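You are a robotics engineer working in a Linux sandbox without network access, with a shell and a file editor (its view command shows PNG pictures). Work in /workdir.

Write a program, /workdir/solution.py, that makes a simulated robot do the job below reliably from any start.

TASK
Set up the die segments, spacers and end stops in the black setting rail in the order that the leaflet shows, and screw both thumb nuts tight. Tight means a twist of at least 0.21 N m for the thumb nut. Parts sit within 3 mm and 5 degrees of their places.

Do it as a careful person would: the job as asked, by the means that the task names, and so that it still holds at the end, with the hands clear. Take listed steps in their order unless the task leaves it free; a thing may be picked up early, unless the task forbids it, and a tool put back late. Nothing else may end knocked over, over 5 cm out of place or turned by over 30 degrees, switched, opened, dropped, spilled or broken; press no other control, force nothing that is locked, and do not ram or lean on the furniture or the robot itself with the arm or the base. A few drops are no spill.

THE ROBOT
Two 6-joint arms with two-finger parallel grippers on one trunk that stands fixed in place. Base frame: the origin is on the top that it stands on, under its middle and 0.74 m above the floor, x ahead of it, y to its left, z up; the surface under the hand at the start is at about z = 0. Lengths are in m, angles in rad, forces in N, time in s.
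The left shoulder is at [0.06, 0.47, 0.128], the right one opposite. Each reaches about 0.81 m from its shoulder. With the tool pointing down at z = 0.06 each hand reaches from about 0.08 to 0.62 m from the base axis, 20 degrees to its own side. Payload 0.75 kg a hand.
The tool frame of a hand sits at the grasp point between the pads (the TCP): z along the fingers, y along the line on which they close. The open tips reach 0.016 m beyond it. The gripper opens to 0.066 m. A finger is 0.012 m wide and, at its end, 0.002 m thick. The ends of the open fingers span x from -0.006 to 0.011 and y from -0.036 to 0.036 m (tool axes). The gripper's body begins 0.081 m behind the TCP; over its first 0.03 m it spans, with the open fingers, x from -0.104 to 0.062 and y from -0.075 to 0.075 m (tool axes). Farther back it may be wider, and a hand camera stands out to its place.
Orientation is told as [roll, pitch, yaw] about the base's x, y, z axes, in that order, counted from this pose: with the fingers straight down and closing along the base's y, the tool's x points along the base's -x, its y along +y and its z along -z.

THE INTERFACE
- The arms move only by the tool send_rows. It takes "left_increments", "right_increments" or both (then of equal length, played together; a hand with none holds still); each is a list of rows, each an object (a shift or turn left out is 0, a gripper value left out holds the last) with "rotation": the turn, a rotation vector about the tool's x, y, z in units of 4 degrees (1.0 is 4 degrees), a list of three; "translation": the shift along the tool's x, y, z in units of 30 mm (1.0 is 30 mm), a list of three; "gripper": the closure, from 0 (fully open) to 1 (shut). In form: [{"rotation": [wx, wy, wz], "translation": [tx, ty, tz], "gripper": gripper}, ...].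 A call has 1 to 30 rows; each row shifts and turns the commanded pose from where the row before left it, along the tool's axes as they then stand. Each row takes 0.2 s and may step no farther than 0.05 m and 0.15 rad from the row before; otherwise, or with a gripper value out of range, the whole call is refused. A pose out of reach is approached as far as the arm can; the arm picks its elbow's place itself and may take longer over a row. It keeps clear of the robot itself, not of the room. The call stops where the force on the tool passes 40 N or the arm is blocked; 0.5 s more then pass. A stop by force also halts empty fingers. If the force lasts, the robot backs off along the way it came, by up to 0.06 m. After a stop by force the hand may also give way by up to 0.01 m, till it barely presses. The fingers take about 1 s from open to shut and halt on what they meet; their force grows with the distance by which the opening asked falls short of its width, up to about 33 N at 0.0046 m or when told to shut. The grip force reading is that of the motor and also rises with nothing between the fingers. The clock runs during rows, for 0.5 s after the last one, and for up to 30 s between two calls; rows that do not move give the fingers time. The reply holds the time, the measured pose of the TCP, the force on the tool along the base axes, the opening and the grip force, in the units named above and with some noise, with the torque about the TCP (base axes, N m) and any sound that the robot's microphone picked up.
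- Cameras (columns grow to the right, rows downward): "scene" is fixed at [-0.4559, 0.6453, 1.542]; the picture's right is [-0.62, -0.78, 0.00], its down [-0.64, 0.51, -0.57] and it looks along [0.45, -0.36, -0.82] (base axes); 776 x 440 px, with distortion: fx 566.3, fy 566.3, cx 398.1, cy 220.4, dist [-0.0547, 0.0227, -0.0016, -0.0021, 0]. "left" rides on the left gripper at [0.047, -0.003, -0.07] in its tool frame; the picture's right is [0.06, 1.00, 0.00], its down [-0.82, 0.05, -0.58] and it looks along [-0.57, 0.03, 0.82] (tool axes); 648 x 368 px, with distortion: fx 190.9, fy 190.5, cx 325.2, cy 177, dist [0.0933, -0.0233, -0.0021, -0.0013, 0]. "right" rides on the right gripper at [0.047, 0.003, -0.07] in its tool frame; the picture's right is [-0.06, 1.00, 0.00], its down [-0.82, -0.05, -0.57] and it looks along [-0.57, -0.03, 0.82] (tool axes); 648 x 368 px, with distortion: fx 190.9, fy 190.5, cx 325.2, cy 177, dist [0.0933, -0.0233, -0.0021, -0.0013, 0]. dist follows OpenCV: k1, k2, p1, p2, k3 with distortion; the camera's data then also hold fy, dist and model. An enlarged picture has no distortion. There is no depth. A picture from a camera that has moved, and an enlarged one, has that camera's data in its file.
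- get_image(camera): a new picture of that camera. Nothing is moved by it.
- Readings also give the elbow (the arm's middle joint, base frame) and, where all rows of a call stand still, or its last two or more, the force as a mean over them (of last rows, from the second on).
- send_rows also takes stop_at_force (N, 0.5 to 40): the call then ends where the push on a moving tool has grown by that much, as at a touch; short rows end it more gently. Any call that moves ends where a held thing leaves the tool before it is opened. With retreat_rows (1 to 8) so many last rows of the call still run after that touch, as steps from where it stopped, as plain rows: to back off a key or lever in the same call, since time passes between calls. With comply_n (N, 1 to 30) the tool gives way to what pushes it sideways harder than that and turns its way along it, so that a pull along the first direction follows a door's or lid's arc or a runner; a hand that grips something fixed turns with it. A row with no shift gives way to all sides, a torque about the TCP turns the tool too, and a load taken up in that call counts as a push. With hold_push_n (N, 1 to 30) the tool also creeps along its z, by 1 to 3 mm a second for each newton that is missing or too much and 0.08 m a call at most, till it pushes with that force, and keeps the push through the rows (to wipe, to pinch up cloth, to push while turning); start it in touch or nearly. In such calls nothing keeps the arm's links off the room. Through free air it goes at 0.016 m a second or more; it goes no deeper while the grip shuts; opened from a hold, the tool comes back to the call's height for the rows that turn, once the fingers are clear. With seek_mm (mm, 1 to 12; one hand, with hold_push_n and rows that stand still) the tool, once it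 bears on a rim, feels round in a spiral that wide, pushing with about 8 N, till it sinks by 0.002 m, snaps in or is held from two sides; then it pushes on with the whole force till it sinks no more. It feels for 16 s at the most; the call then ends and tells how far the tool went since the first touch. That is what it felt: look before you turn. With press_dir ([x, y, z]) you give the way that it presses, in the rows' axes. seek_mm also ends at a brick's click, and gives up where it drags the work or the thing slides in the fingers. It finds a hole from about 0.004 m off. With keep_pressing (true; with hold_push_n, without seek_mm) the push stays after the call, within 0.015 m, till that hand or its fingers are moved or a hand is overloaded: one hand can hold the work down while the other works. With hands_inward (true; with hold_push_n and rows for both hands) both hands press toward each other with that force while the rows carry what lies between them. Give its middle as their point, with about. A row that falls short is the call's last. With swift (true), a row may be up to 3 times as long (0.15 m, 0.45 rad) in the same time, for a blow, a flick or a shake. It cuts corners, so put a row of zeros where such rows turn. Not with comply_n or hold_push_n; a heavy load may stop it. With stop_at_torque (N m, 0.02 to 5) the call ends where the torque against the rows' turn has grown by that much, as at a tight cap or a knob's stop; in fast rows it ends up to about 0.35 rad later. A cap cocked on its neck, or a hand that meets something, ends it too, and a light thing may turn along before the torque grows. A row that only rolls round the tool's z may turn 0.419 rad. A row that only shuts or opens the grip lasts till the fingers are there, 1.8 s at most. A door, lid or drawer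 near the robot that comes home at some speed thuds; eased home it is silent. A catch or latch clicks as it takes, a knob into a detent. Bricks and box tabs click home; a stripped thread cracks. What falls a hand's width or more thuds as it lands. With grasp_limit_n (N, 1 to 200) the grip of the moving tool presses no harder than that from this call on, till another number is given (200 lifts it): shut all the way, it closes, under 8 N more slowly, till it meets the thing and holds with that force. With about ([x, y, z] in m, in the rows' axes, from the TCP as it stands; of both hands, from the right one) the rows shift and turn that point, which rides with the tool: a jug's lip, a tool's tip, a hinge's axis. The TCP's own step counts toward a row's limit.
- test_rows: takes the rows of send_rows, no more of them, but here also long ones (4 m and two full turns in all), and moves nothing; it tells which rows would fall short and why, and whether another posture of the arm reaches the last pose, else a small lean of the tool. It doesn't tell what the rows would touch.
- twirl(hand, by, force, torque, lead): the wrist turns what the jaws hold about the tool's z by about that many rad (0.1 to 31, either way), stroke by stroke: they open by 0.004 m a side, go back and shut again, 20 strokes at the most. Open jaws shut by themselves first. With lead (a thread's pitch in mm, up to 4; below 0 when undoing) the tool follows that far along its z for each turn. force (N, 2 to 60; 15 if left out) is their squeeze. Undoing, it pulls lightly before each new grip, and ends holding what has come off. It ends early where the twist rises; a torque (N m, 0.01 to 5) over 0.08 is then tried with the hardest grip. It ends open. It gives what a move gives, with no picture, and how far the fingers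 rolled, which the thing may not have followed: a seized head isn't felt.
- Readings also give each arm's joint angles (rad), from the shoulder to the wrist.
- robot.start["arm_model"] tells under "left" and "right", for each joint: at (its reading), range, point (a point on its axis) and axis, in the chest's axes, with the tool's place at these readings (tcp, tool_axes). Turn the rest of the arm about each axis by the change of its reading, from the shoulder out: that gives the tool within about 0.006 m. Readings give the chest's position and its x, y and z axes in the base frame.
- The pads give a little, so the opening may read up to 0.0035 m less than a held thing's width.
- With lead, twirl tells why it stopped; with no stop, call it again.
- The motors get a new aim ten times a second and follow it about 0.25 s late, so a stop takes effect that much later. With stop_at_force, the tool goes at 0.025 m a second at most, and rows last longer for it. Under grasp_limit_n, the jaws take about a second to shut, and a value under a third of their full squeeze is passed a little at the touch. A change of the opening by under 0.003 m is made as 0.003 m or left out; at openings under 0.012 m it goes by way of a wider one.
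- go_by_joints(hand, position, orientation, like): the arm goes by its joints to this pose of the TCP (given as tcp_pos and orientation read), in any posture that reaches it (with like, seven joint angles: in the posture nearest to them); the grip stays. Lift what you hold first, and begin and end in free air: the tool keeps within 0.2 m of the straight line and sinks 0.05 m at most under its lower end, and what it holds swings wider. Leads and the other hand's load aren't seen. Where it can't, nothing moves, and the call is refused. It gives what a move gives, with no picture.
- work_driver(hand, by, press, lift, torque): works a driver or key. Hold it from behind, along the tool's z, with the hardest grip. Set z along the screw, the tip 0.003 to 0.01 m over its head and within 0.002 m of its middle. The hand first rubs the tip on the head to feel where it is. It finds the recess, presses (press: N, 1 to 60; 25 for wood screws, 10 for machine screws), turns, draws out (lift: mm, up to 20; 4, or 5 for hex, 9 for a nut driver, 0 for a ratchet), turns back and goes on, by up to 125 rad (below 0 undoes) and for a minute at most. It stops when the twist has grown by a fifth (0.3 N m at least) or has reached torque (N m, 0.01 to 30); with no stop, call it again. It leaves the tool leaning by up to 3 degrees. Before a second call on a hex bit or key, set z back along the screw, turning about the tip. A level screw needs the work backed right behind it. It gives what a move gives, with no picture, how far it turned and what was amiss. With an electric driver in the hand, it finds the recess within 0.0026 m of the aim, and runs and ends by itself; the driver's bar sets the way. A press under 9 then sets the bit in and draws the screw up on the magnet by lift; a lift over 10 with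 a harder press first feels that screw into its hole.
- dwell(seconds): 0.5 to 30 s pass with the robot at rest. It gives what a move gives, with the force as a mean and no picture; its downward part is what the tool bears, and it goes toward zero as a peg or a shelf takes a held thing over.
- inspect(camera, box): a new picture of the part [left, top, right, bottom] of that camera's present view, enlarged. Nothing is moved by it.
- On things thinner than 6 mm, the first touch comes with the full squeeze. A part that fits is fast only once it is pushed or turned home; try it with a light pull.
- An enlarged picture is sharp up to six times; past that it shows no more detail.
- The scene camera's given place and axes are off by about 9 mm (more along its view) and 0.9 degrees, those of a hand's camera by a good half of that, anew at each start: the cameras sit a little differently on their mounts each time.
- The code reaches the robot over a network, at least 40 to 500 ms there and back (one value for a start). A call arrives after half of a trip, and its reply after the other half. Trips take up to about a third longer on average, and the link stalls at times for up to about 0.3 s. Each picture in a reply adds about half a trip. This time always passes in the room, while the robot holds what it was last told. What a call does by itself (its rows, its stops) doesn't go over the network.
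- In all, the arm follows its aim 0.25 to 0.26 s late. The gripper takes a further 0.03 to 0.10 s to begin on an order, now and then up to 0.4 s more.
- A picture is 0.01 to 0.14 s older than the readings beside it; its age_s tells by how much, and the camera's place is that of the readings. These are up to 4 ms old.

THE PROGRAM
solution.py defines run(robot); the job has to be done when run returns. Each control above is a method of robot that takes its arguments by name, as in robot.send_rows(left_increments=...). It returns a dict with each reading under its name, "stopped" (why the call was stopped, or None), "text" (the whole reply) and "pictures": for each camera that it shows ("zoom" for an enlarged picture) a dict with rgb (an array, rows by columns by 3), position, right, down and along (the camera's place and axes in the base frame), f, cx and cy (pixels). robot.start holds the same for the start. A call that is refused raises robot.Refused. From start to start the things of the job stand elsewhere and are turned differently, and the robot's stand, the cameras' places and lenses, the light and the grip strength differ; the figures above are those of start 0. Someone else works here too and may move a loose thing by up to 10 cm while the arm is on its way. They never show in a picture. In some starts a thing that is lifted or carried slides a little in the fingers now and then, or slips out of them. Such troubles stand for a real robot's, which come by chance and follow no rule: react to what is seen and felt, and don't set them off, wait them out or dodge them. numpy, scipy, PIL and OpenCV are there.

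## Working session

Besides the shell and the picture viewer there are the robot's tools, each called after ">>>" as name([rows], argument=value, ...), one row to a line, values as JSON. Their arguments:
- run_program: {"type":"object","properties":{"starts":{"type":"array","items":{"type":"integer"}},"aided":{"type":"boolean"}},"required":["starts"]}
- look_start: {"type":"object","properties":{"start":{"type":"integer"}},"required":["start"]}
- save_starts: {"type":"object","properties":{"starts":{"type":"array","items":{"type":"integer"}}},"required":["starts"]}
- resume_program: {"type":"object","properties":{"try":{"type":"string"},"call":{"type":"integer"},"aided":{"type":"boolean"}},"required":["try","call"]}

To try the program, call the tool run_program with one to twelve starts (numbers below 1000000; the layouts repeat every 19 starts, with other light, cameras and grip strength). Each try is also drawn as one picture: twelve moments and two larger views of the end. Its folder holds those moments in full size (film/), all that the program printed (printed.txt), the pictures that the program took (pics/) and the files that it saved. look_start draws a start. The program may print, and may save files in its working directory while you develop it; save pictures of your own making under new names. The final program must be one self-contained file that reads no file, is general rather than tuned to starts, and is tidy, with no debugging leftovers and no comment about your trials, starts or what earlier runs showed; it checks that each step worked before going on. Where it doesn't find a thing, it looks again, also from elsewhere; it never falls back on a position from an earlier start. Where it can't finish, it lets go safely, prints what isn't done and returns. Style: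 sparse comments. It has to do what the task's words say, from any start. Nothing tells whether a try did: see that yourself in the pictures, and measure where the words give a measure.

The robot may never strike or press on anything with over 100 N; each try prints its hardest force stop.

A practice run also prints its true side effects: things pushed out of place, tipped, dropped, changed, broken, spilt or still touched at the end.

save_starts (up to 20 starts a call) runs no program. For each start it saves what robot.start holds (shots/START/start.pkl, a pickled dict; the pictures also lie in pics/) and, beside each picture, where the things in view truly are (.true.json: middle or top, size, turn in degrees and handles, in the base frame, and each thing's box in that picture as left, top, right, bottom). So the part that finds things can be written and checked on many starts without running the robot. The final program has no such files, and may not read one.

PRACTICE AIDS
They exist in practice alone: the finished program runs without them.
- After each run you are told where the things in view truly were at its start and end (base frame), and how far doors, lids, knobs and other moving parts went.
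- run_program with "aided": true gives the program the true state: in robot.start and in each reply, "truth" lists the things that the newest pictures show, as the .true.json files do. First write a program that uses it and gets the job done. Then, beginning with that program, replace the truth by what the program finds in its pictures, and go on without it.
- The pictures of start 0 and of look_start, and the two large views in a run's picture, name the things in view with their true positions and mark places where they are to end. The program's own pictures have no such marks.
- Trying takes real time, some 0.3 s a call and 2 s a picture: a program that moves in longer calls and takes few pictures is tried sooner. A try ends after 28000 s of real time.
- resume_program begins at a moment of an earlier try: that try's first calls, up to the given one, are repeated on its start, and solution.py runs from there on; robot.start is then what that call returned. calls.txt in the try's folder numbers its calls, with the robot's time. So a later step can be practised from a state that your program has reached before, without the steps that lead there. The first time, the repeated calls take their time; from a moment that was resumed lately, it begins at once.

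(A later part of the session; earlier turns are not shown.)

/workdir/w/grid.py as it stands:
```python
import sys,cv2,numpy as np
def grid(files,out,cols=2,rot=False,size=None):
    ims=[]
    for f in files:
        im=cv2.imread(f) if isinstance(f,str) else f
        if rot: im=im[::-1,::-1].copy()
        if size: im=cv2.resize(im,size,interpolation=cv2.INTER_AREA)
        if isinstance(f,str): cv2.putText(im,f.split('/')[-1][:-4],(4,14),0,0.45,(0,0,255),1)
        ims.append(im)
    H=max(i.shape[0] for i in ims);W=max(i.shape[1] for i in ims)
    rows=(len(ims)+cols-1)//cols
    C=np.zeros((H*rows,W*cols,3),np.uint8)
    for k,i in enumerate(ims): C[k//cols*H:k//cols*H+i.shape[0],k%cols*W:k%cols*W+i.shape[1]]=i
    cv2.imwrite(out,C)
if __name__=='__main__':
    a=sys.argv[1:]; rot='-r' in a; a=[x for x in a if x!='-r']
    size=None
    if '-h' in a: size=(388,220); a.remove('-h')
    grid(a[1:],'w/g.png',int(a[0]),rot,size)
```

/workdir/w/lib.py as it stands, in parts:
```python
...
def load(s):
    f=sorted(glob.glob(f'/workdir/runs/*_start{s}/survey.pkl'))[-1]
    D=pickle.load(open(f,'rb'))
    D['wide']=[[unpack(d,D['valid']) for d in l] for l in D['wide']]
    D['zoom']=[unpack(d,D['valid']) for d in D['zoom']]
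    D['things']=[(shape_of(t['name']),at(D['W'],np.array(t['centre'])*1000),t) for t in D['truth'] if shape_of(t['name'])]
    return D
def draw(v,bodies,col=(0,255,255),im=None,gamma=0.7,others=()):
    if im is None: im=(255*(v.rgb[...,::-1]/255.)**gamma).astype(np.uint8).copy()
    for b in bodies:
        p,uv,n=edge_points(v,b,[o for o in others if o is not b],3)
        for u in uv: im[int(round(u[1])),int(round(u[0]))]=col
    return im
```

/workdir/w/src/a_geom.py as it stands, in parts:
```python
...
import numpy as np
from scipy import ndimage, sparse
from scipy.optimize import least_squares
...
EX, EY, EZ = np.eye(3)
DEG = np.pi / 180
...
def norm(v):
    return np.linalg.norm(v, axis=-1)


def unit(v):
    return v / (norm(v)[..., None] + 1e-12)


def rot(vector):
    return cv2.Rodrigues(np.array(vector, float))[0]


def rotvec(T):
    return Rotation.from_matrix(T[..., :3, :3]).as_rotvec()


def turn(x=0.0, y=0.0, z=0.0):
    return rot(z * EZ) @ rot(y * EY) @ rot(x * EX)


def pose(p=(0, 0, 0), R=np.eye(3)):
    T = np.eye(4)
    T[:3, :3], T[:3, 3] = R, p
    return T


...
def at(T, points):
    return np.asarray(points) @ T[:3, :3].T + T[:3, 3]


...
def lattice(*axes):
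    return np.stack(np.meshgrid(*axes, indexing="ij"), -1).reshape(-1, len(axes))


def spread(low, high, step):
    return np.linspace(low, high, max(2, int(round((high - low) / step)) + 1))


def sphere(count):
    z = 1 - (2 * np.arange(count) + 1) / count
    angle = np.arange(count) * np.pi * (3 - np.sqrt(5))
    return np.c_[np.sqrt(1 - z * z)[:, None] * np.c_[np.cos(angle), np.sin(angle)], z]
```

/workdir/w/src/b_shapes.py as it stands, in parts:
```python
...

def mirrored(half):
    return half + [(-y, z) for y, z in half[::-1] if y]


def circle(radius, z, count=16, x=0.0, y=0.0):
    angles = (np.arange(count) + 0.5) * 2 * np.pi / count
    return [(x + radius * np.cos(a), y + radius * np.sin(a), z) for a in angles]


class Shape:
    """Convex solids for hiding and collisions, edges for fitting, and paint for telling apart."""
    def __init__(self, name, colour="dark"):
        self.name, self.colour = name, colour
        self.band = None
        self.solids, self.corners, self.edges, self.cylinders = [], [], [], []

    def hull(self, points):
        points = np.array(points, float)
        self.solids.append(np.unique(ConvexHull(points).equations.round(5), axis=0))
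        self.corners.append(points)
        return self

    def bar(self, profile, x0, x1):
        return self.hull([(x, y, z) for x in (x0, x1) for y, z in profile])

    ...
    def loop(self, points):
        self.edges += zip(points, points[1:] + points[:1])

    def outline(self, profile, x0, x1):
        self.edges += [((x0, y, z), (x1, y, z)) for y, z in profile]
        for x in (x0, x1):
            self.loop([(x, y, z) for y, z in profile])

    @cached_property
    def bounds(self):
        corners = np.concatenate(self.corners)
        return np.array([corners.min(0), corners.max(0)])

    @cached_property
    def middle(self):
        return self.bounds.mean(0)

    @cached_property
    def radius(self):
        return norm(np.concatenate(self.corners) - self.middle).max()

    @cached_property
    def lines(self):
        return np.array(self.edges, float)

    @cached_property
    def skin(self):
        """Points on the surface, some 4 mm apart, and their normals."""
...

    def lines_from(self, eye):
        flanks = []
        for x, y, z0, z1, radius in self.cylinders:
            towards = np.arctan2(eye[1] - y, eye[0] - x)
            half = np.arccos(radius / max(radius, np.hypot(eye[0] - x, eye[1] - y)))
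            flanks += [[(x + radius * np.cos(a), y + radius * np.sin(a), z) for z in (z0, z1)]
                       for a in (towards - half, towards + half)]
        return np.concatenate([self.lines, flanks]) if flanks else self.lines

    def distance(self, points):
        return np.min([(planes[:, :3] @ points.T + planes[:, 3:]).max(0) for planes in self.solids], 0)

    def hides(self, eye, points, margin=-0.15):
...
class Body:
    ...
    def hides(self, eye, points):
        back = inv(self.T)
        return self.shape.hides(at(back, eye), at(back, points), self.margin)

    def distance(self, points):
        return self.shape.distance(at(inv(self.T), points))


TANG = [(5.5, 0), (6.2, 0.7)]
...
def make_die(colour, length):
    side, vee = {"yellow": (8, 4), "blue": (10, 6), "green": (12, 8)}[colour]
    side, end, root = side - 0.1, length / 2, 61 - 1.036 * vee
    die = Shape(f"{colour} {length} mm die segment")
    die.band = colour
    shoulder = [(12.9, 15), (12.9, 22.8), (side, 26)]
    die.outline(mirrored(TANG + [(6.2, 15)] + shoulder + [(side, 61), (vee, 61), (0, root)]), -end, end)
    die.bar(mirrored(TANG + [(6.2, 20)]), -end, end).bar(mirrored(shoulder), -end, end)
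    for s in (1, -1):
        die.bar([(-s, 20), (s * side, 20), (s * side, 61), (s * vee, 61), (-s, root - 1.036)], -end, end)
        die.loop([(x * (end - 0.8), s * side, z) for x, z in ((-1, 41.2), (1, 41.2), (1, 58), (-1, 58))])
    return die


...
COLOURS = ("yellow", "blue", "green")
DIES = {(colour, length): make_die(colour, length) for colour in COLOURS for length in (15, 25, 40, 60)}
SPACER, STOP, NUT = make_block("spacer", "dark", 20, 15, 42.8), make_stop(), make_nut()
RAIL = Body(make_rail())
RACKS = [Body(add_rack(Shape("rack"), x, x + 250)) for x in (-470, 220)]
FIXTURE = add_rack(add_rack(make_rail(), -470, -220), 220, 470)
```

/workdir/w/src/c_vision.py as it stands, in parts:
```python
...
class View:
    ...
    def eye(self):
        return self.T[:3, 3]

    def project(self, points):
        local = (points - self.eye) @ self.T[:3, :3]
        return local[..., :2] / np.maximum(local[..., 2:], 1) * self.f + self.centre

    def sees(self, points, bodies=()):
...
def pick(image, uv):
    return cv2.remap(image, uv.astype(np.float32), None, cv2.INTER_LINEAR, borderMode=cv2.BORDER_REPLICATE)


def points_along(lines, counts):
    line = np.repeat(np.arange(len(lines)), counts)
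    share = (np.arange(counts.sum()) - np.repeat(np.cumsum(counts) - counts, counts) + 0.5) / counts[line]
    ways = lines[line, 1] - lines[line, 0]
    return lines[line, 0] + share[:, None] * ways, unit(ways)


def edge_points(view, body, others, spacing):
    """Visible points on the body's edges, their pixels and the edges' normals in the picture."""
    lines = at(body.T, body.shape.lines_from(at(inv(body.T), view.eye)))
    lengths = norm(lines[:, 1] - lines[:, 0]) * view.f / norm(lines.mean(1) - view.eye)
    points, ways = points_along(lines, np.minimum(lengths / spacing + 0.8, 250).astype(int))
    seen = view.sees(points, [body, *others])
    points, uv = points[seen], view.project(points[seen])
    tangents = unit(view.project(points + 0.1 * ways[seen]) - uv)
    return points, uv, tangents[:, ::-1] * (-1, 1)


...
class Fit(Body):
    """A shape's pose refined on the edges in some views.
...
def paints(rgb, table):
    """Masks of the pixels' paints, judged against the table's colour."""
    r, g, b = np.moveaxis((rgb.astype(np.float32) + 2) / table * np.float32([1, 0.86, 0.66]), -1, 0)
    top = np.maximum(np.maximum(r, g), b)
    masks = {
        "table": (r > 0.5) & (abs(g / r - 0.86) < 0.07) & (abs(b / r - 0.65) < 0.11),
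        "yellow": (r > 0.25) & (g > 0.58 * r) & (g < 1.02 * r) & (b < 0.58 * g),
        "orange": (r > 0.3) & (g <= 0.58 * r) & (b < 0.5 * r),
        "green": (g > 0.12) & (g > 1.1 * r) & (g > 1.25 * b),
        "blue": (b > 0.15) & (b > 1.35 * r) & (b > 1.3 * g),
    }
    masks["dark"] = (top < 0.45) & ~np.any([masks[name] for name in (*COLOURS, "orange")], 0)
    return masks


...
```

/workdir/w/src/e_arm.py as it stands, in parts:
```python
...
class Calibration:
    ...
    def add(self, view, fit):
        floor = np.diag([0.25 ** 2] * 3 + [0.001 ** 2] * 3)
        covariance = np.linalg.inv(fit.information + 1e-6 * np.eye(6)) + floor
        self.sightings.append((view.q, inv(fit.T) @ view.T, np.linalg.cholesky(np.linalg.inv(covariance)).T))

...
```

View /workdir/w/g.png

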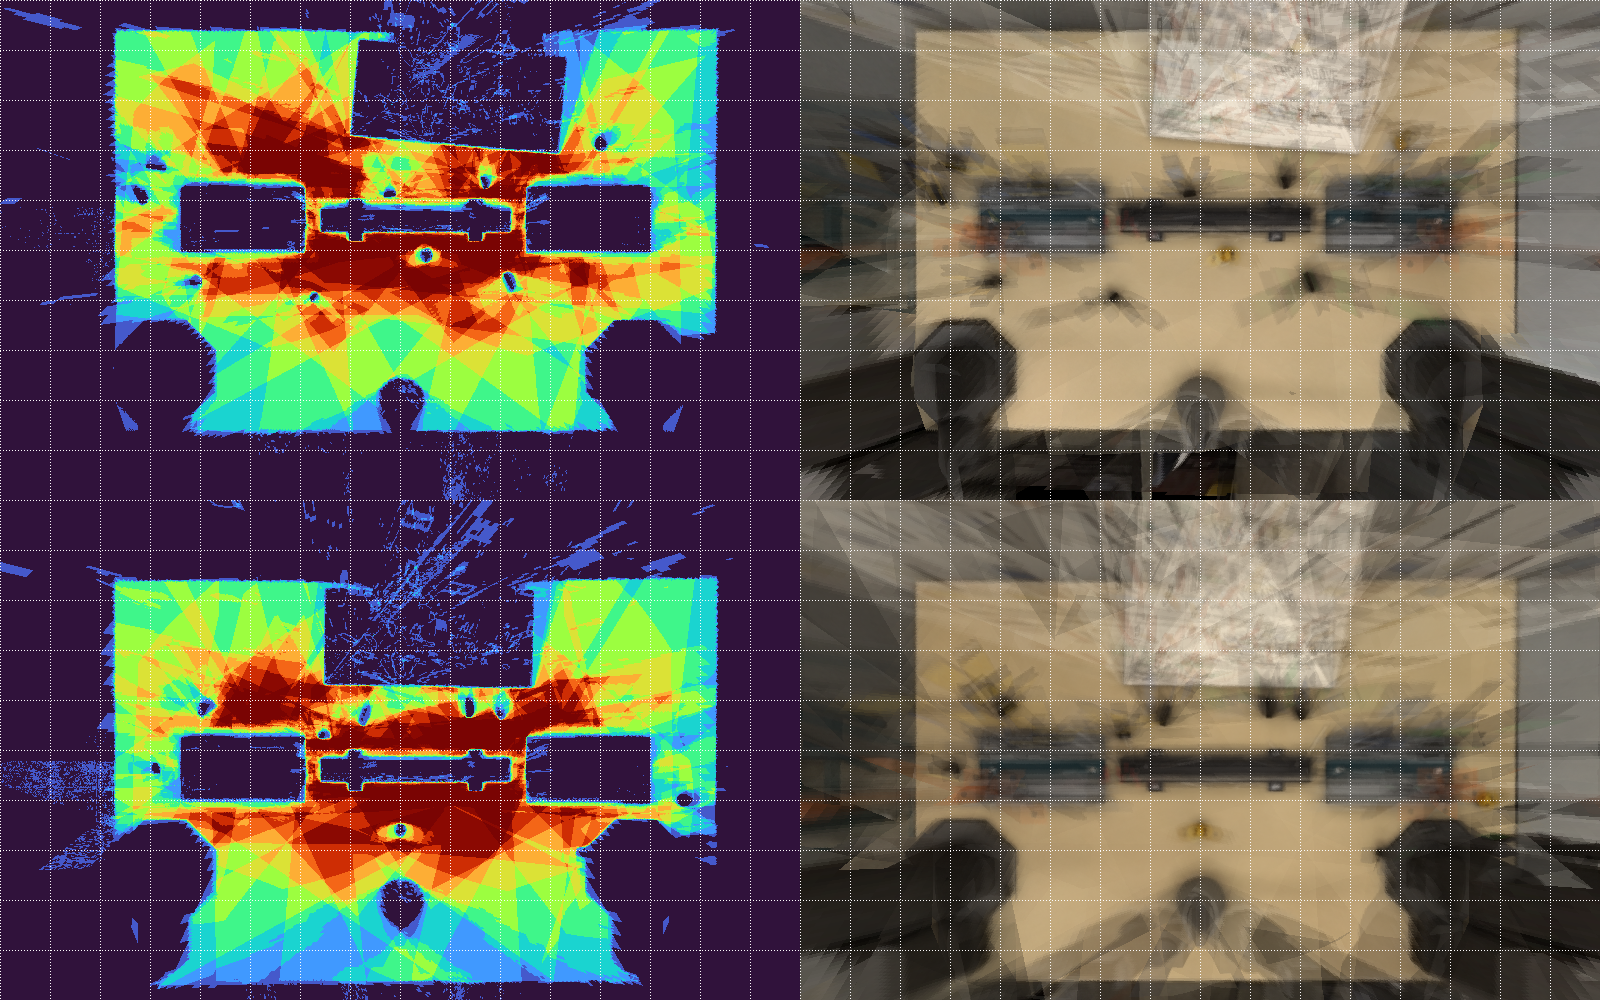

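```bash
cd /workdir && python3 - <<'E'
import re
f='w/src/c_vision.py'; s=open(f).read()
s=s.replace('''        "blue": (b > 0.15) & (b > 1.35 * r) & (b > 1.3 * g),
    }
    masks["dark"] = (top < 0.45) & ~np.any([masks[name] for name in (*COLOURS, "orange")], 0)
''','''        "blue": (b > 0.15) & (b > 1.35 * r) & (b > 1.3 * g),
        "teal": (g > 0.08) & (g > 1.3 * r) & (b > 0.8 * g) & (b <= 1.3 * g),
    }
    masks["dark"] = (top < 0.45) & ~np.any(list(masks.values()), 0)
''')
open(f,'w').write(s)
f='w/src/b_shapes.py'; s=open(f).read()
s=s.replace("self.band = None\n","self.band, self.lean = None, 0.0\n").replace("die.band = colour\n","die.band, die.lean = colour, (12.9 - side) / 38\n")
s+='''PARTS = [*DIES.values(), SPACER, STOP, NUT]
LEAFLET = Shape("leaflet").bar([(0, 0), (135, 265), (193, 0)], -210, 210)
POST = Shape("camera post").hull(circle(48, 0) + circle(48, 700))
PEDESTAL = Shape("arm base").hull(circle(110, 0, 8) + circle(110, 23, 8)).hull(circle(66, 0) + circle(66, 165))
TABLE = np.array([[-600, -420], [600, 380]])
'''
open(f,'w').write(s)
E
cat > w/src/d_find.py <<'E'


# ---------------------------------------------------------------- finding the parts

# How much a pixel's paint speaks for a surface of some paint; None stands for any other pixel.
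PLAIN_ODDS = {"dark": {"dark": 1, "table": -2, None: -0.6},
              "yellow": {"yellow": 2, "table": -1.5, None: -1},
              "orange": {"orange": 2, "table": -2, None: -1}}
LUMP_ODDS = {"dark": 1, "yellow": 1.5, "blue": 1.5, "green": 1.5, "orange": 1.5, "table": -3, None: -1}


def odds_map(masks, odds):
    return np.select([masks[paint] for paint in odds if paint], [odds[paint] for paint in odds if paint],
                     odds[None]).astype(np.float32)


def look_up(image, uv):
    return image[tuple(np.rint(uv[:, ::-1]).astype(int).T)]


def backed(view, points, bodies):
    """Whether known things, or the room beyond the table, lie behind the points."""
    rays = points - view.eye
    ground = view.eye + rays * view.eye[2] / np.maximum(-rays[:, 2:], 1)
    found = ((ground[:, :2] < TABLE[0]) | (ground[:, :2] > TABLE[1])).any(1)
    for body in bodies:
        found[~found] = body.hides(view.eye, ground[~found])
    return found


def find_leaflet(views):
    xs, ys = np.arange(-600, 600, 3.0), np.arange(30, 380, 3.0)
    plan = lattice(xs, ys, [0.0])
    bare = np.zeros(len(plan), np.float32)
    for view in views:
        seen = view.sees(plan)
        bare[seen] += look_up(paints(view.rgb, view.table)["table"], view.project(plan[seen]))
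    bare = np.minimum(bare, 3).reshape(len(xs), len(ys)).T
    rim = np.r_[lattice(spread(-210, 210, 10), [0]), lattice([-210, 210], spread(0, 100, 10))]
    outward = np.where(np.abs(rim[:, :1]) < 210, (0, -6), np.sign(rim) * (6, 0))
    places, best = lattice(spread(-300, 300, 4), spread(70, 260, 3)), []
    for yaw in np.arange(-20, 21) * DEG:
        outer, inner = (pick(bare, (places[:, None] + (rim + s * outward) @ turn(z=-yaw)[:2, :2] - plan[0, :2]) / 3)
                        for s in (1, -1))
        score = (outer - inner).sum(1)
        best.append((score.max(), yaw, *places[score > score.max() - 3].mean(0)))
    _, yaw, x, y = max(best)
    return Body(LEAFLET, pose((x, y, 0), turn(z=yaw)))


def find_lumps(views, known, nearest):
    """Points, with their weights, that the views show to be filled and no known body explains."""
    cells = lattice(np.arange(-594, 595, 6.0), np.arange(nearest, 330, 6.0), np.arange(9, 70, 7.5))
    maps = [odds_map(paints(view.rgb, view.table), LUMP_ODDS) for view in views]
    for bodies in ((), known):
        for body in bodies:
            cells = cells[body.distance(cells) > 4]
        score = np.zeros(len(cells))
        for view, odds in zip(views, maps):
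            seen = view.sees(cells, bodies)
            votes = look_up(odds, view.project(cells[seen]))
            if bodies:
                votes[(votes == 1) & backed(view, cells[seen], bodies)] = 0.4
            else:
                votes[votes == -1] = 0
            score[seen] += votes * np.minimum(350 / norm(cells[seen] - view.eye), 1)
        cells, score = cells[score > 1.2], score[score > 1.2]
    return cells, score


def densest(cells, weights):
    """The middle and weight of the heaviest lump."""
    index = np.rint((cells[:, :2] - cells[:, :2].min(0)) / 6).astype(int)
    plan = np.zeros(index.max(0) + 1)
    np.add.at(plan, tuple(index.T), weights)
    middle = cells[ndimage.gaussian_filter(plan, 1.5, mode="constant")[tuple(index.T)].argmax()]
    for _ in range(2):
        near = norm(cells[:, :2] - middle[:2]) < 25
        middle = np.average(cells[near], 0, weights[near])
    return middle, weights[near].sum()


class Patch:
    """What a view shows round a point, redrawn to scale as edge directions and paints."""

    CELL, HALF, SHIFT = 1.5, 46, 14

    def __init__(self, view, middle, known):
        self.view, self.range = view, norm(middle - view.eye)
        along = unit(middle - view.eye)
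        right = unit(np.cross(view.T[:3, 1], along))
        self.middle, self.axes = middle, np.c_[right, np.cross(along, right), along]
        self.size = 2 * self.HALF + 1
        steps = (np.arange(3 * self.size) - 3 * self.HALF - 1) * self.CELL / 3
        points = (middle + lattice(steps, steps) @ self.axes.T[1::-1]).reshape(len(steps), -1, 3)
        uv, points = view.project(points), points[1::3, 1::3].reshape(-1, 3)
        blur = max(0.3 * view.f / self.range, 0.5)
        self.shown = view.sees(points).reshape(self.size, -1)
        self.clear = view.sees(points, known).reshape(self.size, -1)
        self.backed = backed(view, points, known).reshape(self.size, -1)
        self.masks = paints(pick(cv2.GaussianBlur(view.rgb, (0, 0), blur), uv), view.table)
        tones = pick(view.tones(blur), uv)
        gx, gy = cv2.Sobel(tones, -1, 1, 0) / 8, cv2.Sobel(tones, -1, 0, 1) / 8
        energy = (gx * gx + gy * gy).mean(2) + 8
        self.edges = [self._shrink(cv2.GaussianBlur(part.mean(2) / energy, (0, 0), 1.2)) * self.shown
                      for part in (gx * gx - gy * gy, 2 * gx * gy)]

    def _shrink(self, image):
        return cv2.resize(image, (self.size, self.size), interpolation=cv2.INTER_AREA)

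    def paint_odds(self, shape):
        plain = self._shrink(odds_map(self.masks, PLAIN_ODDS[shape.colour]))
        plain[(plain > 0) & self.backed] *= 0.4 if shape.colour == "dark" else 1
        band = self._shrink(odds_map(self.masks, {shape.band or "dark": 3, None: -1.5}))
        return plain * self.clear, band * self.clear

    def flatten(self, offsets):
        local = offsets @ self.axes
        return local[..., :2] * self.range / (self.range + local[..., 2:]) / self.CELL

    def match(self, shape, turns, shifts):
        """Scores of the shape for each turn and each shift of its middle."""
        points, ways, skin, banded, edge_shown, area = shape.aspects
        aspect = (-self.axes[:, 2] @ turns @ ASPECTS.T).argmax(1)
        edge_uv, ahead, skin_uv = (self.flatten(p @ turns.transpose(0, 2, 1)) for p in (points, points + ways, skin))
        tx, ty = np.moveaxis(ahead - edge_uv, -1, 0)
        length = 22 * edge_shown[aspect] / (np.hypot(tx, ty) + 1e-6)
        room = self.HALF - self.SHIFT
        side = 2 * room + 1
        edge_at, skin_at = ((np.clip(np.rint(uv), -room, room).astype(int) + room) @ (1, side)
                            for uv in (edge_uv, skin_uv))
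        columns = np.c_[edge_at, edge_at + side ** 2, skin_at + (2 + banded) * side ** 2]
        weights = np.c_[(ty * ty - tx * tx) * length, -2 * tx * ty * length, area[aspect]].astype(np.float32)
        used = weights.nonzero()
        templates = sparse.csr_matrix((weights[used], (used[0], columns[used])), (len(turns), 4 * side ** 2))
        width = 2 * self.SHIFT + 1
        windows = sliding_window_view(np.float32([*self.edges, *self.paint_odds(shape)]), (width, width), (1, 2))
        moved = np.clip(np.rint(self.flatten(shifts)), -self.SHIFT, self.SHIFT).astype(int) + self.SHIFT
        return (templates @ windows.reshape(-1, width ** 2))[:, moved @ (1, width)]

    def paint_score(self, body):
        """The evidence of the paints for a body, and the most that there could be."""
        _, _, skin, banded, _, area = body.shape.aspects
        area = area[(-self.axes[:, 2] @ body.T[:3, :3] @ ASPECTS.T).argmax()]
        uv = np.clip(self.flatten(at(body.T, skin + body.shape.middle) - self.middle) + self.HALF, 0, self.size - 1)
        plain, band = (look_up(odds, uv) for odds in self.paint_odds(body.shape))
        return np.where(banded, band, plain) @ area, look_up(self.clear, uv) @ area


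def rests(shape):
    """The ways in which a shape can lie on the table."""
    sides = [np.eye(3), turn(x=np.pi), turn(x=np.pi / 2 + shape.lean)]
    return sides if shape is NUT else sides + [turn(y=np.pi / 2)]


@lru_cache(maxsize=None)
def trial_turns(shape, leaning):
    yaws = np.array([turn(z=a) for a in np.arange(0, 360, 12 if leaning else 6) * DEG])
    if leaning:
        ups = sphere(160 if shape is NUT else 320)
        bases = [rot(unit(np.cross(EZ, up)) * np.arccos(up[2])) for up in ups]
        return np.concatenate([base @ yaws[:1 if shape is NUT else 15] for base in bases])
    return np.concatenate([yaws[:60 if abs(rest[2, 2]) < 0.9 else 1 if shape is NUT else 30] @ rest
                           for rest in rests(shape)])


def overlap(body, others):
    """How deep the body lies in the table or in other bodies."""
    points = at(body.T, body.shape.cloud)
    near = [other for other in others if other.distance(body.middle[None]) < body.shape.radius]
    return -min([points[:, 2].min()] + [other.distance(points).min() for other in near])


def identify(middle, views, known, leaning=False):
    """The part that best explains what the views show near a point, or None."""
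    ball = middle + 25 * sphere(40) * (1, 1, 0.6) + 5 * EZ
    worth = [(view.sees(ball, known).mean() - 0.45) * view.f / norm(middle - view.eye) for view in views]
    views = [views[i] for i in np.argsort(worth)[::-1][:5] if worth[i] > max(0.04, 0.15 * max(worth))]
    if len(views) < 2:
        return None
    patches = [Patch(view, middle, known) for view in views]
    shifts = lattice(*[np.arange(-20, 21, 2.0)] * 3)
    shifts = shifts[norm(shifts) < 21]
    guesses = []
    for shape in PARTS:
        if sum((patch.paint_odds(shape)[bool(shape.band)] > 0).sum() for patch in patches) < 12:
            continue
        every = trial_turns(shape, leaning)
        for turns in np.array_split(every, len(every) // 1000 + 1):
            score = sum(patch.match(shape, turns, shifts) for patch in patches)
            depth = (turns[:, 2] @ (np.concatenate(shape.corners) - shape.middle).T).min(1)
            score[depth[:, None] + middle[2] + shifts[:, 2] < -3] = -1e6
            for i in np.argsort(-score.max(1))[:6]:
                T = pose(middle + shifts[score[i].argmax()], turns[i]) @ pose(-shape.middle)
                guesses.append((score[i].max(), Body(shape, T)))
    guesses.sort(key=lambda guess: -guess[0])
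    fits = []
    for score, guess in guesses:
        rivals = [fit for fit in fits if fit.shape is guess.shape]
        if score < 0.6 * guesses[0][0] or len(fits) > 9:
            break
        if len(rivals) > 2 or any(np.abs(fit.distance(at(guess.T, guess.shape.cloud))).max() < 5 for fit in rivals):
            continue
        fit = Fit(guess.shape, guess.T, views, known, [4] * 3 + [0.15 if leaning else 0.05] * 3, (4, 2.5, 1.5, 0.8))
        evidence, area = np.sum([patch.paint_score(fit) for patch in patches], 0)
        fit.paint = evidence / (area + 1)
        fit.merit = evidence + 3 * area * (fit.support - 0.35) - 1e5 * (overlap(fit, known) > 3.5)
        fits.append(fit)
    best = max(fits, key=lambda fit: fit.merit, default=None)
    if best: best.fits = fits
    return best if best and best.merit > 0 else None
E
sed -i 's/^from scipy import ndimage, sparse/from numpy.lib.stride_tricks import sliding_window_view\nfrom scipy import ndimage, sparse/' w/src/a_geom.py
python3 - <<'E'
f='/workdir/w/src/b_shapes.py'; s=open(f).read()
s=s.replace('''    def lines_from(self, eye):''','''    @cached_property
    def aspects(self):
        """Edge and surface points round the middle, and how much each shows from each aspect."""
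        edges, ways = points_along(self.lines, np.rint(norm(self.lines[:, 1] - self.lines[:, 0]) / 4).astype(int))
        skin, normals = self.skin
        banded = bool(self.band) & (np.abs(normals[:, 1]) > 0.99) & (np.abs(skin[:, 2] - 49.6) < 8.4)
        eyes = self.middle + 230 * ASPECTS
        shown = np.array([~self.hides(eye, edges) for eye in eyes])
        area = np.array([~self.hides(eye, skin) * np.maximum((unit(eye - skin) * normals).sum(1), 0) for eye in eyes])
        return edges - self.middle, ways, skin - self.middle, banded, shown, 16 * area

    def lines_from(self, eye):''')
s=s.replace('''def mirrored(half):''','''ASPECTS = sphere(250)


def mirrored(half):''')
open(f,'w').write(s)
f='/workdir/w/src/c_vision.py'; s=open(f).read()
i=s.index('def points_along'); j=s.index('def edge_points')
pa=s[i:j]; s=s[:i]+s[j:]; open(f,'w').write(s)
f='/workdir/w/src/a_geom.py'; s=open(f).read(); s=s.rstrip('\n')+'\n\n\n'+pa.rstrip('\n')+'\n'; open(f,'w').write(s)
E
cat > w/d1.py <<'E'
exec(open('w/lib.py').read())
def fixed(D,views):
    K=[RAIL,*RACKS,find_leaflet(views)]
    bases=[c['base']@pose((0,0,-128)) for c in D['cal']]
    K+=[Body(PEDESTAL,pose(b[:3,3]*(1,1,0))) for b in bases]+[Body(POST,pose((bases[0][:3,3]+bases[1][:3,3])/2*(1,1,0)-60*EY))]
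    return K,bases[0][1,3]
def tell(D,f,m):
    if f is None: return f'   None at {m}'
    sh,c,t=min(D['things'],key=lambda t:norm(t[1]-f.middle))
    ok=sh is f.shape and norm(c-f.middle)<3
    riv=max([g.merit for g in f.fits if g.shape is not f.shape or norm(g.middle-f.middle)>3],default=0)
    return f"   {'ok ' if ok else 'BAD'} {f.shape.name[:9]:9} sup {f.support:.2f} paint {f.paint:.2f} merit {f.merit:.0f} rival {riv/f.merit:.2f}"+('' if ok else f" at {f.middle} true {sh.name[:9]} {c} T{t['tilt']} m {m}")
if __name__=='__main__':
  for s in map(int,sys.argv[1:]):
    D=load(s); views=D['wide'][0][:11]+D['wide'][1][:11]; t0=time.time()
    K,near=fixed(D,views); print(s,'leaflet',at(K[3].T,(0,96.5,0)),rotvec(K[3].T)[2]/DEG-90,time.time()-t0)
    cells,w=find_lumps(views,K,near-10); print(len(cells),time.time()-t0)
    while len(cells):
        m,mass=densest(cells,w)
        if mass<25: break
        f=identify(m,views,K); print(int(mass),tell(D,f,m))
        if f and f.support>.4: K.append(f); keep=f.distance(cells)>9
        else: keep=np.ones(len(cells),bool)
        if keep.all(): keep=norm(cells[:,:2]-m[:2])>25
        cells,w=cells[keep],w[keep]
    print('missing',[(sh.name,c) for sh,c,t in D['things'] if not any(b.shape is sh and norm(b.middle-c)<3 for b in K)],time.time()-t0)
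E
python3 w/d1.py 0 16
```

```text
0 leaflet [-113.05  261.37    0.  ] -87.0 1.9356462955474854
4847 4.414026498794556
2155    ok  blue 40 m sup 0.72 paint 0.86 merit 18872 rival 0.67
1503    ok  yellow 40 sup 0.64 paint 0.56 merit 13273 rival 0.78
1917    ok  end stop  sup 0.88 paint 1.73 merit 30384 rival 0.66
1792    ok  end stop  sup 0.63 paint 1.50 merit 21773 rival 0.76
1101    ok  yellow 25 sup 0.73 paint 0.70 merit 10940 rival 0.52
1169    BAD blue 25 m sup 0.28 paint 0.69 merit 4322 rival 0.81 at [220.56 -11.08  33.87] true blue 25 m [212.  -8.  27.] T65 m [206.91 -10.76  31.5 ]
1609    ok  green 40  sup 0.64 paint 1.08 merit 22174 rival 0.64
881    ok  green 25  sup 0.67 paint 0.54 merit 12468 rival 0.67
1371    ok  blue 60 m sup 0.57 paint 0.61 merit 14547 rival 0.65
1296    ok  yellow 60 sup 0.77 paint 0.42 merit 18714 rival 0.61
728    ok  spacer    sup 0.69 paint 0.61 merit 8323 rival 0.00
1109    ok  green 60  sup 0.61 paint 0.57 merit 16012 rival 0.59
536    ok  thumb nut sup 0.75 paint 1.65 merit 11910 rival 0.98
515    ok  spacer    sup 0.84 paint 0.53 merit 8759 rival 0.21
419    ok  blue 15 m sup 0.78 paint 0.53 merit 9703 rival 0.00
485    ok  green 15  sup 0.62 paint 0.38 merit 7635 rival 0.35
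326    ok  yellow 15 sup 0.75 paint 0.39 merit 7113 rival 0.49
526    None at [-18.79  -4.91  41.03]
261    ok  thumb nut sup 0.85 paint 1.39 merit 11686 rival 0.66
355    None at [102.06  -3.06  41.33]
310    BAD spacer    sup 0.30 paint 0.36 merit 1241 rival -79.24 at [-80.25  -1.45  34.61] true blue 40 m [-104.  -75.   31.] T0 m [-64.07  -4.3   38.52]
334    None at [30.82 -4.22 36.78]
171    None at [406.84 -45.09  46.17]
236    None at [148.07  -2.85  40.41]
254    None at [-110.07   -3.25   35.61]
134    None at [-408.98  -43.16   43.28]
123    None at [66.09 -5.02 37.99]
276    None at [-466.36 -216.13   39.87]
140    None at [-149.34   -3.54   36.59]
156    None at [ 392.85 -225.62   40.39]
72    None at [-475.28  -38.91   37.5 ]
117    BAD blue 25 m sup 0.32 paint 0.82 merit 6554 rival 0.68 at [218.81  -6.76  34.05] true blue 25 m [212.  -8.  27.] T65 m [236.31   1.54  32.7 ]
69    None at [177.69  -2.93  38.12]
66    None at [-268.05  171.     50.97]
62    None at [-184.09  163.78   28.42]
63    BAD spacer    sup 0.32 paint 0.29 merit 1044 rival -0.24 at [-161.78   -2.75   39.35] true blue 40 m [-104.  -75.   31.] T0 m [-177.26  -12.84   39.97]
74    ok  green 40  sup 0.60 paint 0.68 merit 14475 rival -6.62
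79    None at [-431.78 -216.76   36.04]
67    None at [389.1   22.71  56.84]
57    None at [-496.84 -220.53   39.16]
60    None at [303.32  21.28  65.28]
51    None at [260.03  30.94  50.67]
58    None at [-315.09   18.57   62.86]
59    None at [113.95 312.65  56.27]
27    None at [-378.36   41.4    34.15]
33    None at [-587.94  174.14   27.3 ]
27    None at [ 6.   -7.53 39.8 ]
missing [('blue 25 mm die segment', array([212.,  -8.,  27.]))] 117.92647194862366
16 leaflet [ 25.68 267.52   0.  ] -91.0 1.7889254093170166
4599 4.031695127487183
1815    ok  green 40  sup 0.64 paint 0.64 merit 15173 rival 0.81
1137    ok  yellow 25 sup 0.76 paint 0.65 merit 12391 rival 0.49
1183    ok  blue 25 m sup 0.64 paint 0.80 merit 13270 rival 0.61
1753    ok  end stop  sup 0.92 paint 1.73 merit 29195 rival 0.66
1442    ok  blue 40 m sup 0.61 paint 0.91 merit 19149 rival 0.74
1548    ok  end stop  sup 0.72 paint 1.71 merit 23632 rival 0.70
1548    ok  blue 60 m sup 0.67 paint 0.65 merit 20044 rival 0.64
1261    ok  yellow 40 sup 0.75 paint 0.58 merit 17811 rival 0.62
1244    ok  yellow 60 sup 0.78 paint 0.51 merit 20896 rival 0.60
853    ok  green 60  sup 0.62 paint 0.45 merit 14146 rival 0.58
515    BAD thumb nut sup 0.85 paint 1.66 merit 13562 rival 0.99 at [ -30.53 -118.17   15.43] true thumb nut [ -31. -118.    9.] T0 m [ -30.14 -118.12   13.34]
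479    ok  blue 15 m sup 0.74 paint 0.54 merit 8967 rival 0.00
593    None at [-11.79  -4.81  42.33]
359    BAD thumb nut sup 0.75 paint 1.81 merit 12000 rival 0.98 at [533.38 -59.36  14.94] true thumb nut [533. -59.   9.] T0 m [531.34 -59.23  16.69]
407    ok  green 15  sup 0.65 paint 0.37 merit 8241 rival 0.61
489    BAD yellow 15 sup 0.35 paint 0.27 merit 1912 rival 0.81 at [-63.76   0.12  38.63] true blue 40 m [-100.  108.   31.] T0 m [-61.7   -3.38  41.6 ]
320    ok  yellow 15 sup 0.74 paint 0.33 merit 6854 rival 0.60
435    ok  green 25  sup 0.62 paint 0.48 merit 10655 rival 0.64
365    None at [33.38 -1.88 37.76]
386    None at [107.39  -1.48  36.67]
190    None at [-408.55  -42.6    45.1 ]
297    None at [-105.56   -3.81   40.02]
214    ok  spacer    sup 0.87 paint 0.41 merit 9490 rival 0.10
304    ok  spacer    sup 0.37 paint 0.44 merit 2491 rival -40.34
160    None at [406.86 -44.47  45.58]
167    None at [69.23 -0.69 36.45]
202    None at [ 473.2  -114.93   47.81]
144    None at [146.96   0.2   35.53]
151    None at [-145.67   -3.21   39.47]
91    BAD yellow 15 sup 0.35 paint 0.22 merit 1275 rival -0.02 at [-155.67   -0.79   35.8 ] true yellow 25 [-181.   70.   31.] T0 m [-176.3    -8.38   39.3 ]
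89    None at [ 407.09 -133.45   39.75]
58    None at [-77.68  99.94  57.71]
48    None at [-475.48  -39.67   34.  ]
53    None at [-130.79  189.48   50.44]
54    None at [-378.01   41.05   34.43]
50    None at [357.78  42.56  28.76]
39    ok  green 15  sup 0.74 paint 0.35 merit 4451 rival 0.24
37    None at [176.21   3.06  35.9 ]
40    None at [-281.09   40.38   32.2 ]
41    None at [389.47  31.07  50.49]
34    None at [ 377.53 -151.29   37.05]
35    None at [ 497.98 -137.3    41.04]
missing [('spacer', array([ 329., -164.,   22.])), ('thumb nut', array([ -31., -118.,    9.])), ('thumb nut', array([533., -59.,   9.])), ('green 25 mm die segment', array([ 439., -109.,   54.]))] 117.44648289680481
```

```bash
cd /workdir && python3 - <<'E'
f='w/src/d_find.py'; s=open(f).read()
s=s.replace('''                votes[(votes == 1) & backed(view, cells[seen], bodies)] = 0.4
''','''                dark = np.flatnonzero(votes == 1)
                for behind in (bodies, [body for body in bodies if body.shape.colour == "dark"]):
                    votes[dark] -= 0.5 * backed(view, cells[seen][dark], behind)
''')
s=s.replace('''"yellow": 1.5, "blue": 1.5, "green": 1.5, "orange": 1.5''','''"yellow": 1.5, "blue": 2.5, "green": 2.5, "orange": 1.5''')
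s=s.replace('''found[~found] = body.hides(view.eye, ground[~found])''','''found[~found] = Body(body.shape, body.T, 1.5).hides(view.eye, ground[~found])''')
s=s.replace('''1e5 * (overlap(fit, known) > 3.5)''','''1e5 * (abs(overlap(fit, known)) > 3.5)''')
s=s.replace("points = at(body.T, body.shape.cloud)\n    near","points = at(body.T, [*body.shape.cloud, body.shape.middle])\n    near")
open(f,'w').write(s)
f='w/src/b_shapes.py'; s=open(f).read()
s=s.replace('Shape("rack")','Shape("rack", "grey")').replace('Shape("leaflet")','Shape("leaflet", "white")')
s=s.replace('''    die.bar(mirrored(TANG + [(6.2, 20)]), -end, end).bar''','''    die.bar(mirrored(TANG + [(6.2, 50)]), -end, end).bar''')
open(f,'w').write(s)
f='w/d1.py'; s=open(f).read()
i=s.index('    cells,w=')
s=s[:i]+'''    for rnd in range(2):
      cells,w=find_lumps(views,K,near-10)
      while len(cells):
        m,mass=densest(cells,w)
        if mass<(150,40)[rnd]: break
        f=identify(m,views,K)
        if rnd and mass>80 and not (f and f.support>.45): f=identify(m,views,K,True)
        t=tell(D,f,m)
        if 'ok' not in t or f.support<.5 or rnd: print(rnd,int(mass),t)
        if f and f.support>.45: K.append(f); keep=f.distance(cells)>12
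        else: keep=np.ones(len(cells),bool)
        if keep.all(): keep=norm(cells[:,:2]-m[:2])>25
        cells,w=cells[keep],w[keep]
    print('missing',[(sh.name,c) for sh,c,t in D['things'] if not any(b.shape is sh and norm(b.middle-c)<3 for b in K)],time.time()-t0)
'''
open(f,'w').write(s)
E
export OMP_NUM_THREADS=1 OPENBLAS_NUM_THREADS=1; (python3 -m cProfile -o w/prof w/d1.py 0 4 8 > w/o1 &  python3 w/d1.py 10 12 14 16 > w/o2; wait); cat w/o1 w/o2; python3 -c "
import pstats; pstats.Stats('w/prof').sort_stats('tottime').print_stats(12)" | tail -18 | cut -c1-150
```

```text
Still running in the background as job /tmp/bash_jobs.1000/fdaa34a69689 (pid 2064).
```

```bash
cd /workdir && sleep 120; cat w/o1 w/o2; top -bn1 | head -10
```

```text
top - 09:42:38 up 54 min,  0 users,  load average: 2.00, 1.92, 1.32
Tasks: 85 total, 3 running, 82 sleep, 0 d-sleep, 0 stopped, 0 zombie
%Cpu(s): 97.7 us,  2.3 sy,  0.0 ni,  0.0 id,  0.0 wa,  0.0 hi,  0.0 si,  0.0 st 
MiB Mem :   3984.7 total,   2901.2 free,    988.8 used,    320.0 buff/cache     
MiB Swap:      0.0 total,      0.0 free,      0.0 used.   2996.0 avail Mem 

  PID USER      PR  NI    VIRT    RES    SHR S  %CPU  %MEM     TIME+ COMMAND
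 2068 agent     20   0  683536 354480  56904 R  92.1   8.7  11:29.74 python3.13
 2069 agent     20   0  683356 360420  56904 R  92.1   8.8  11:34.31 python3.13
  676 root      20   0       0      0      0 I   4.8   0.0   0:13.52 kdamond.0
```

```bash
cd /workdir && pkill -INT -f d1.py; sleep 2; pkill -f d1.py; sleep 1; cat w/o1 w/o2 | head -70; export OMP_NUM_THREADS=1 OPENBLAS_NUM_THREADS=1; sed -i 's/if rnd and mass>80 and/if rnd and mass>250 and/' w/d1.py; timeout 300 python3 -u -m cProfile -o w/prof w/d1.py 4;  python3 -c "
import pstats; pstats.Stats('w/prof').sort_stats('tottime').print_stats(14)" | tail -20 | cut -c1-170
```

```text
10 leaflet [  4.  261.5   0. ] -90.0 2.0965652465820312
1 431    None at [ 99.47 115.03  33.75]
1 168    None at [-413.12  -44.88   53.87]
1 220    None at [303.16  22.75  62.2 ]
1 211    None at [420.46  23.37  64.31]
1 124    BAD thumb nut sup 0.76 paint 1.82 merit 12160 rival 0.96 at [-152.4    66.81   15.33] true thumb nut [-153.   67.    9.] T0 m [-151.93   63.26   24.89]
1 65    None at [409.91 -45.71  50.86]
1 66    None at [-153.86  181.76   51.  ]
missing [] 342.3046541213989
12 leaflet [ 32.63 231.28   0.  ] -88.0 1.6977646350860596
1 160    None at [-121.09 -112.22   31.73]
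1 226    None at [302.87  24.32  64.15]
1 123    ok  thumb nut sup 0.88 paint 1.77 merit 13830 rival 0.98
1 91    None at [-414.77  -44.87   46.1 ]
1 70    None at [409.48 -46.41  53.1 ]
1 94    None at [407.66  20.64  66.23]
1 46    BAD thumb nut sup 0.92 paint 1.71 merit 11270 rival 0.94 at [ 109.42 -168.04   15.09] true thumb nut [ 109. -168.    9.] T0 m [ 110.7  -164.41   24.  ]
1 60    None at [-125.25  144.32   52.14]
missing [] 235.3501420021057
14 leaflet [-13.68 255.45   0.  ] -89.0 1.6424970626831055
1 133    None at [414.29 -48.31  51.49]
4 leaflet [ 86.41 250.58   0.  ] -95.0 1.9047682285308838
0 633    BAD green 15  sup 0.28 paint 0.22 merit 203 rival -12.26 at [320.16  -6.3   20.72] true spacer [319.   0.  26.] T40 m [315.85   4.17  36.85]
1 635    None at [317.67   5.99  38.  ]
1 194    None at [413.15 -47.22  50.75]
1 151    None at [-416.97  -42.37   48.66]
1 220    None at [411.23  21.6   60.2 ]
1 181    None at [281.01  18.54  52.5 ]
1 54    BAD thumb nut sup 0.90 paint 1.25 merit 11331 rival 0.98 at [ 21.25 -70.19  15.14] true thumb nut [ 21. -70.   9.] T0 m [ 22.9 -68.5  24.4]
1 51    None at [442.11  23.35  59.77]
1 55    BAD thumb nut sup 0.87 paint 1.58 merit 9737 rival 0.95 at [369.99 150.02  14.65] true thumb nut [369. 150.   9.] T0 m [365.81 142.08  24.  ]
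1 72    None at [-81.15 181.48  47.48]
1 40    None at [-517.9    91.28   57.52]
1 54    None at [355.7   16.2   29.08]
missing [('spacer', array([319.,   0.,  26.]))] 146.63743567466736
   Ordered by: internal time
   List reduced from 2730 to 14 due to restriction <14>

   ncalls  tottime  percall  cumtime  percall filename:lineno(function)
     1695   63.101    0.037   63.101    0.037 {built-in method scipy.sparse._sparsetools.csr_matvecs}
    10877   11.173    0.001   11.173    0.001 {method 'reshape' of 'numpy.ndarray' objects}
     7535    9.460    0.001    9.460    0.001 /workdir/w/src/d_find.py:119(flatten)
     1695    9.060    0.005  116.924    0.069 /workdir/w/src/d_find.py:123(match)
     1695    8.178    0.005    8.178    0.005 {built-in method scipy.sparse._sparsetools.csr_sort_indices}
   113270    6.896    0.000   12.152    0.000 /workdir/w/src/b_shapes.py:102(hides)
   659888    5.956    0.000    5.956    0.000 {method 'reduce' of 'numpy.ufunc' objects}
     6780    3.031    0.000   12.330    0.002 /workdir/w/src/d_find.py:127(<genexpr>)
     1739    2.848    0.002    2.848    0.002 {method 'nonzero' of 'numpy.ndarray' objects}
     5085    1.913    0.000    2.800    0.001 /workdir/w/src/d_find.py:132(<genexpr>)
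     4090    1.636    0.000   14.092    0.003 /workdir/w/src/c_vision.py:30(sees)
   243253    1.431    0.000    1.470    0.000 /workdir/w/src/a_geom.py:59(at)
     3797    1.191    0.000  119.264    0.031 {built-in method builtins.sum}
```

```bash
cd /workdir && python3 - <<'E'
f='w/src/d_find.py'; s=open(f).read()
s=s.replace('''                dark = np.flatnonzero(votes == 1)
                for behind in (bodies, [body for body in bodies if body.shape.colour == "dark"]):
                    votes[dark] -= 0.5 * backed(view, cells[seen][dark], behind)
''','''                votes[(votes == 1) & backed(view, cells[seen], bodies)] = 0.5
                alike = [body for body in bodies if body.shape.colour in PLAIN_ODDS]
                votes[(votes > 0) & backed(view, cells[seen], alike)] = 0
''')
s=s.replace("def identify(middle, views, known, leaning=False):","def identify(middle, views, known, shapes=PARTS, leaning=False):").replace("for shape in PARTS:","for shape in shapes:")
s=s.replace('''        used = weights.nonzero()
        templates = sparse.csr_matrix((weights[used], (used[0], columns[used])), (len(turns), 4 * side ** 2))
''','''        used = weights != 0
        templates = sparse.csr_matrix((weights[used], columns[used], np.r_[0, used.sum(1).cumsum()]),
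                                      (len(turns), 4 * side ** 2))
''')
open(f,'w').write(s)
f='w/d1.py'; s=open(f).read()
s=s.replace("if rnd and mass>250 and not (f and f.support>.45): f=identify(m,views,K,True)","""miss=[sh for sh,c,t in D['things'] if not any(b.shape is sh and norm(b.middle-c)<3 for b in K)]
        if rnd and miss and not (f and f.support>.45): print('lean'); f=identify(m,D['zoom'],K,miss,True)""")
open(f,'w').write(s)
E
export OMP_NUM_THREADS=1 OPENBLAS_NUM_THREADS=1; (python3 -u -m cProfile -o w/prof w/d1.py 0 4 8 > w/o1 &  python3 -u w/d1.py 10 12 14 16 > w/o2; wait); cat w/o1 w/o2; python3 -c "
import pstats; pstats.Stats('w/prof').sort_stats('cumtime').print_stats(22)" | tail -22 | cut -c1-130
```

```text
0 leaflet [-113.05  261.37    0.  ] -87.0 1.6966750621795654
0 1310    BAD blue 25 m sup 0.24 paint 0.67 merit 3276 rival 0.41 at [219.31  -7.42  34.04] true blue 25 m [212.  -8.  27.] T65 m [208.04 -10.69  30.24]
0 222    None at [90.25 83.68 42.12]
lean
1 1309    ok  blue 25 m sup 0.67 paint 0.94 merit 10891 rival 0.46
1 123    None at [-184.68  163.12   28.28]
1 99    None at [-274.74  168.91   47.14]
1 50    None at [224.72 -13.08  58.34]
missing [] 57.10089159011841
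4 leaflet [ 86.41 250.58   0.  ] -95.0 1.6485908031463623
0 633    BAD green 15  sup 0.28 paint 0.22 merit 203 rival -12.26 at [320.16  -6.3   20.72] true spacer [319.   0.  26.] T40 m [315.85   4.17  36.85]
lean
1 539    ok  spacer    sup 0.64 paint 0.38 merit 6043 rival 0.02
1 82    None at [284.72   7.85  35.25]
1 72    None at [-81.15 181.48  47.48]
1 49    None at [352.02  11.89  29.02]
missing [] 56.99372839927673
8 leaflet [ 36.   259.99   0.  ] -90.0 1.434868335723877
0 521    None at [-325.75   -2.06   34.11]
1 482    ok  spacer    sup 0.72 paint 0.30 merit 6037 rival -0.37
1 62    None at [-121.45  177.69   51.06]
1 47    None at [-283.41    5.32   36.79]
missing [] 44.52500081062317
10 leaflet [  4.  261.5   0. ] -90.0 1.6303491592407227
1 66    None at [-153.86  181.76   51.  ]
missing [] 43.656651973724365
12 leaflet [ 32.63 231.28   0.  ] -88.0 1.632347822189331
1 60    None at [-125.25  144.32   52.14]
missing [] 43.58052086830139
14 leaflet [-13.68 255.45   0.  ] -89.0 1.6529877185821533
missing [] 40.345078468322754
16 leaflet [ 25.68 267.52   0.  ] -91.0 1.4392988681793213
lean
1 84    None at [-137.91  187.22   46.26]
lean
1 83    None at [ 471.83 -110.93   52.22]
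1 48    ok  spacer    sup 0.63 paint 0.37 merit 5967 rival -16.96
missing [('green 25 mm die segment', array([ 439., -111.,   54.])), ('green 25 mm die segment', array([ 439., -109.,   54.]))] 54.96961784362793
       68    0.915    0.013  140.545    2.067 /workdir/w/src/d_find.py:177(identify)
     7429    0.736    0.000  102.879    0.014 {built-in method builtins.sum}
     3476    0.091    0.000  100.003    0.029 /workdir/w/src/d_find.py:193(<genexpr>)
     2895    6.441    0.002   99.912    0.035 /workdir/w/src/d_find.py:123(match)
     2895   60.483    0.021   60.483    0.021 {built-in method scipy.sparse._sparsetools.csr_matvecs}
     8419    3.728    0.000   30.025    0.004 /workdir/w/src/c_vision.py:30(sees)
   200188    0.380    0.000   27.371    0.000 /workdir/w/src/b_shapes.py:124(hides)
   207688   13.329    0.000   24.116    0.000 /workdir/w/src/b_shapes.py:102(hides)
      294    0.246    0.001   19.494    0.066 /workdir/w/src/c_vision.py:87(__init__)
    20850   15.570    0.001   15.570    0.001 {method 'reshape' of 'numpy.ndarray' objects}
      338    0.396    0.001   14.243    0.042 /workdir/w/src/d_find.py:90(__init__)
        6    0.438    0.073   13.187    2.198 /workdir/w/src/d_find.py:51(find_lumps)
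     5856    0.084    0.000   13.056    0.002 /workdir/w/src/c_vision.py:107(_search)
  1178654   11.762    0.000   11.762    0.000 {method 'reduce' of 'numpy.ufunc' objects}
     5856    0.205    0.000   11.080    0.002 /workdir/w/src/c_vision.py:56(edge_points)
    11580    2.608    0.000    9.622    0.001 /workdir/w/src/d_find.py:127(<genexpr>)
    13044    7.255    0.001    7.255    0.001 /workdir/w/src/d_find.py:119(flatten)
```

```bash
cd /workdir && cat > w/s5.py <<'E'
exec(open('w/lib.py').read())
D=load(16); ims=[]
P=Shape('p')
for r,z,n in ((110,0,8),(110,23,8),(66,23,24),(66,79,24)): P.loop(circle(r,z,n))
P.hull(circle(109,0,8)+circle(109,22,8)).hull(circle(60,0)+circle(60,78))
b=D['cal'][1]['base']@pose((0,0,-128)); B=Body(P,pose(b[:3,3]*(1,1,0))); print(b[:3,3])
c=np.array([439,-110,54.])
for v in D['wide'][1]:
    if v.sees(c[None])[0] and norm(v.eye-c)<400: ims.append(draw(v,[B],gamma=.55)[::-1,::-1]); print(v.eye,v.q[0])
ims=ims[:6]
for v in D['zoom']:
    if norm(v.project(c)-v.size/2)<60 and len(ims)<9: ims.append(draw(v,[B],gamma=.55)[::-1,::-1])
grid(ims,'w/g.png',3)
E
python3 w/s5.py
```

```text
[ 441.54 -202.86    0.44]
[ 160.36 -160.81  201.13] 1.3885916904973024
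[148.21 -31.89 250.22] 0.9886053888051205
[557.6   46.5  243.12] -0.34538797394588666
[ 481.81 -132.46  293.79] -0.250651305591781
[ 589.31 -114.85  225.85] -0.7329384065544349
[637.15  46.13 188.03] -0.5485445210444714
[427.52  46.01 185.97] 0.4784135034128882
[441.11  36.32 263.59] 0.27502951339582205
[295.93 -43.27 223.31] 1.146365317951416
[159.59  43.71 225.5 ] 1.0829449721269335
```

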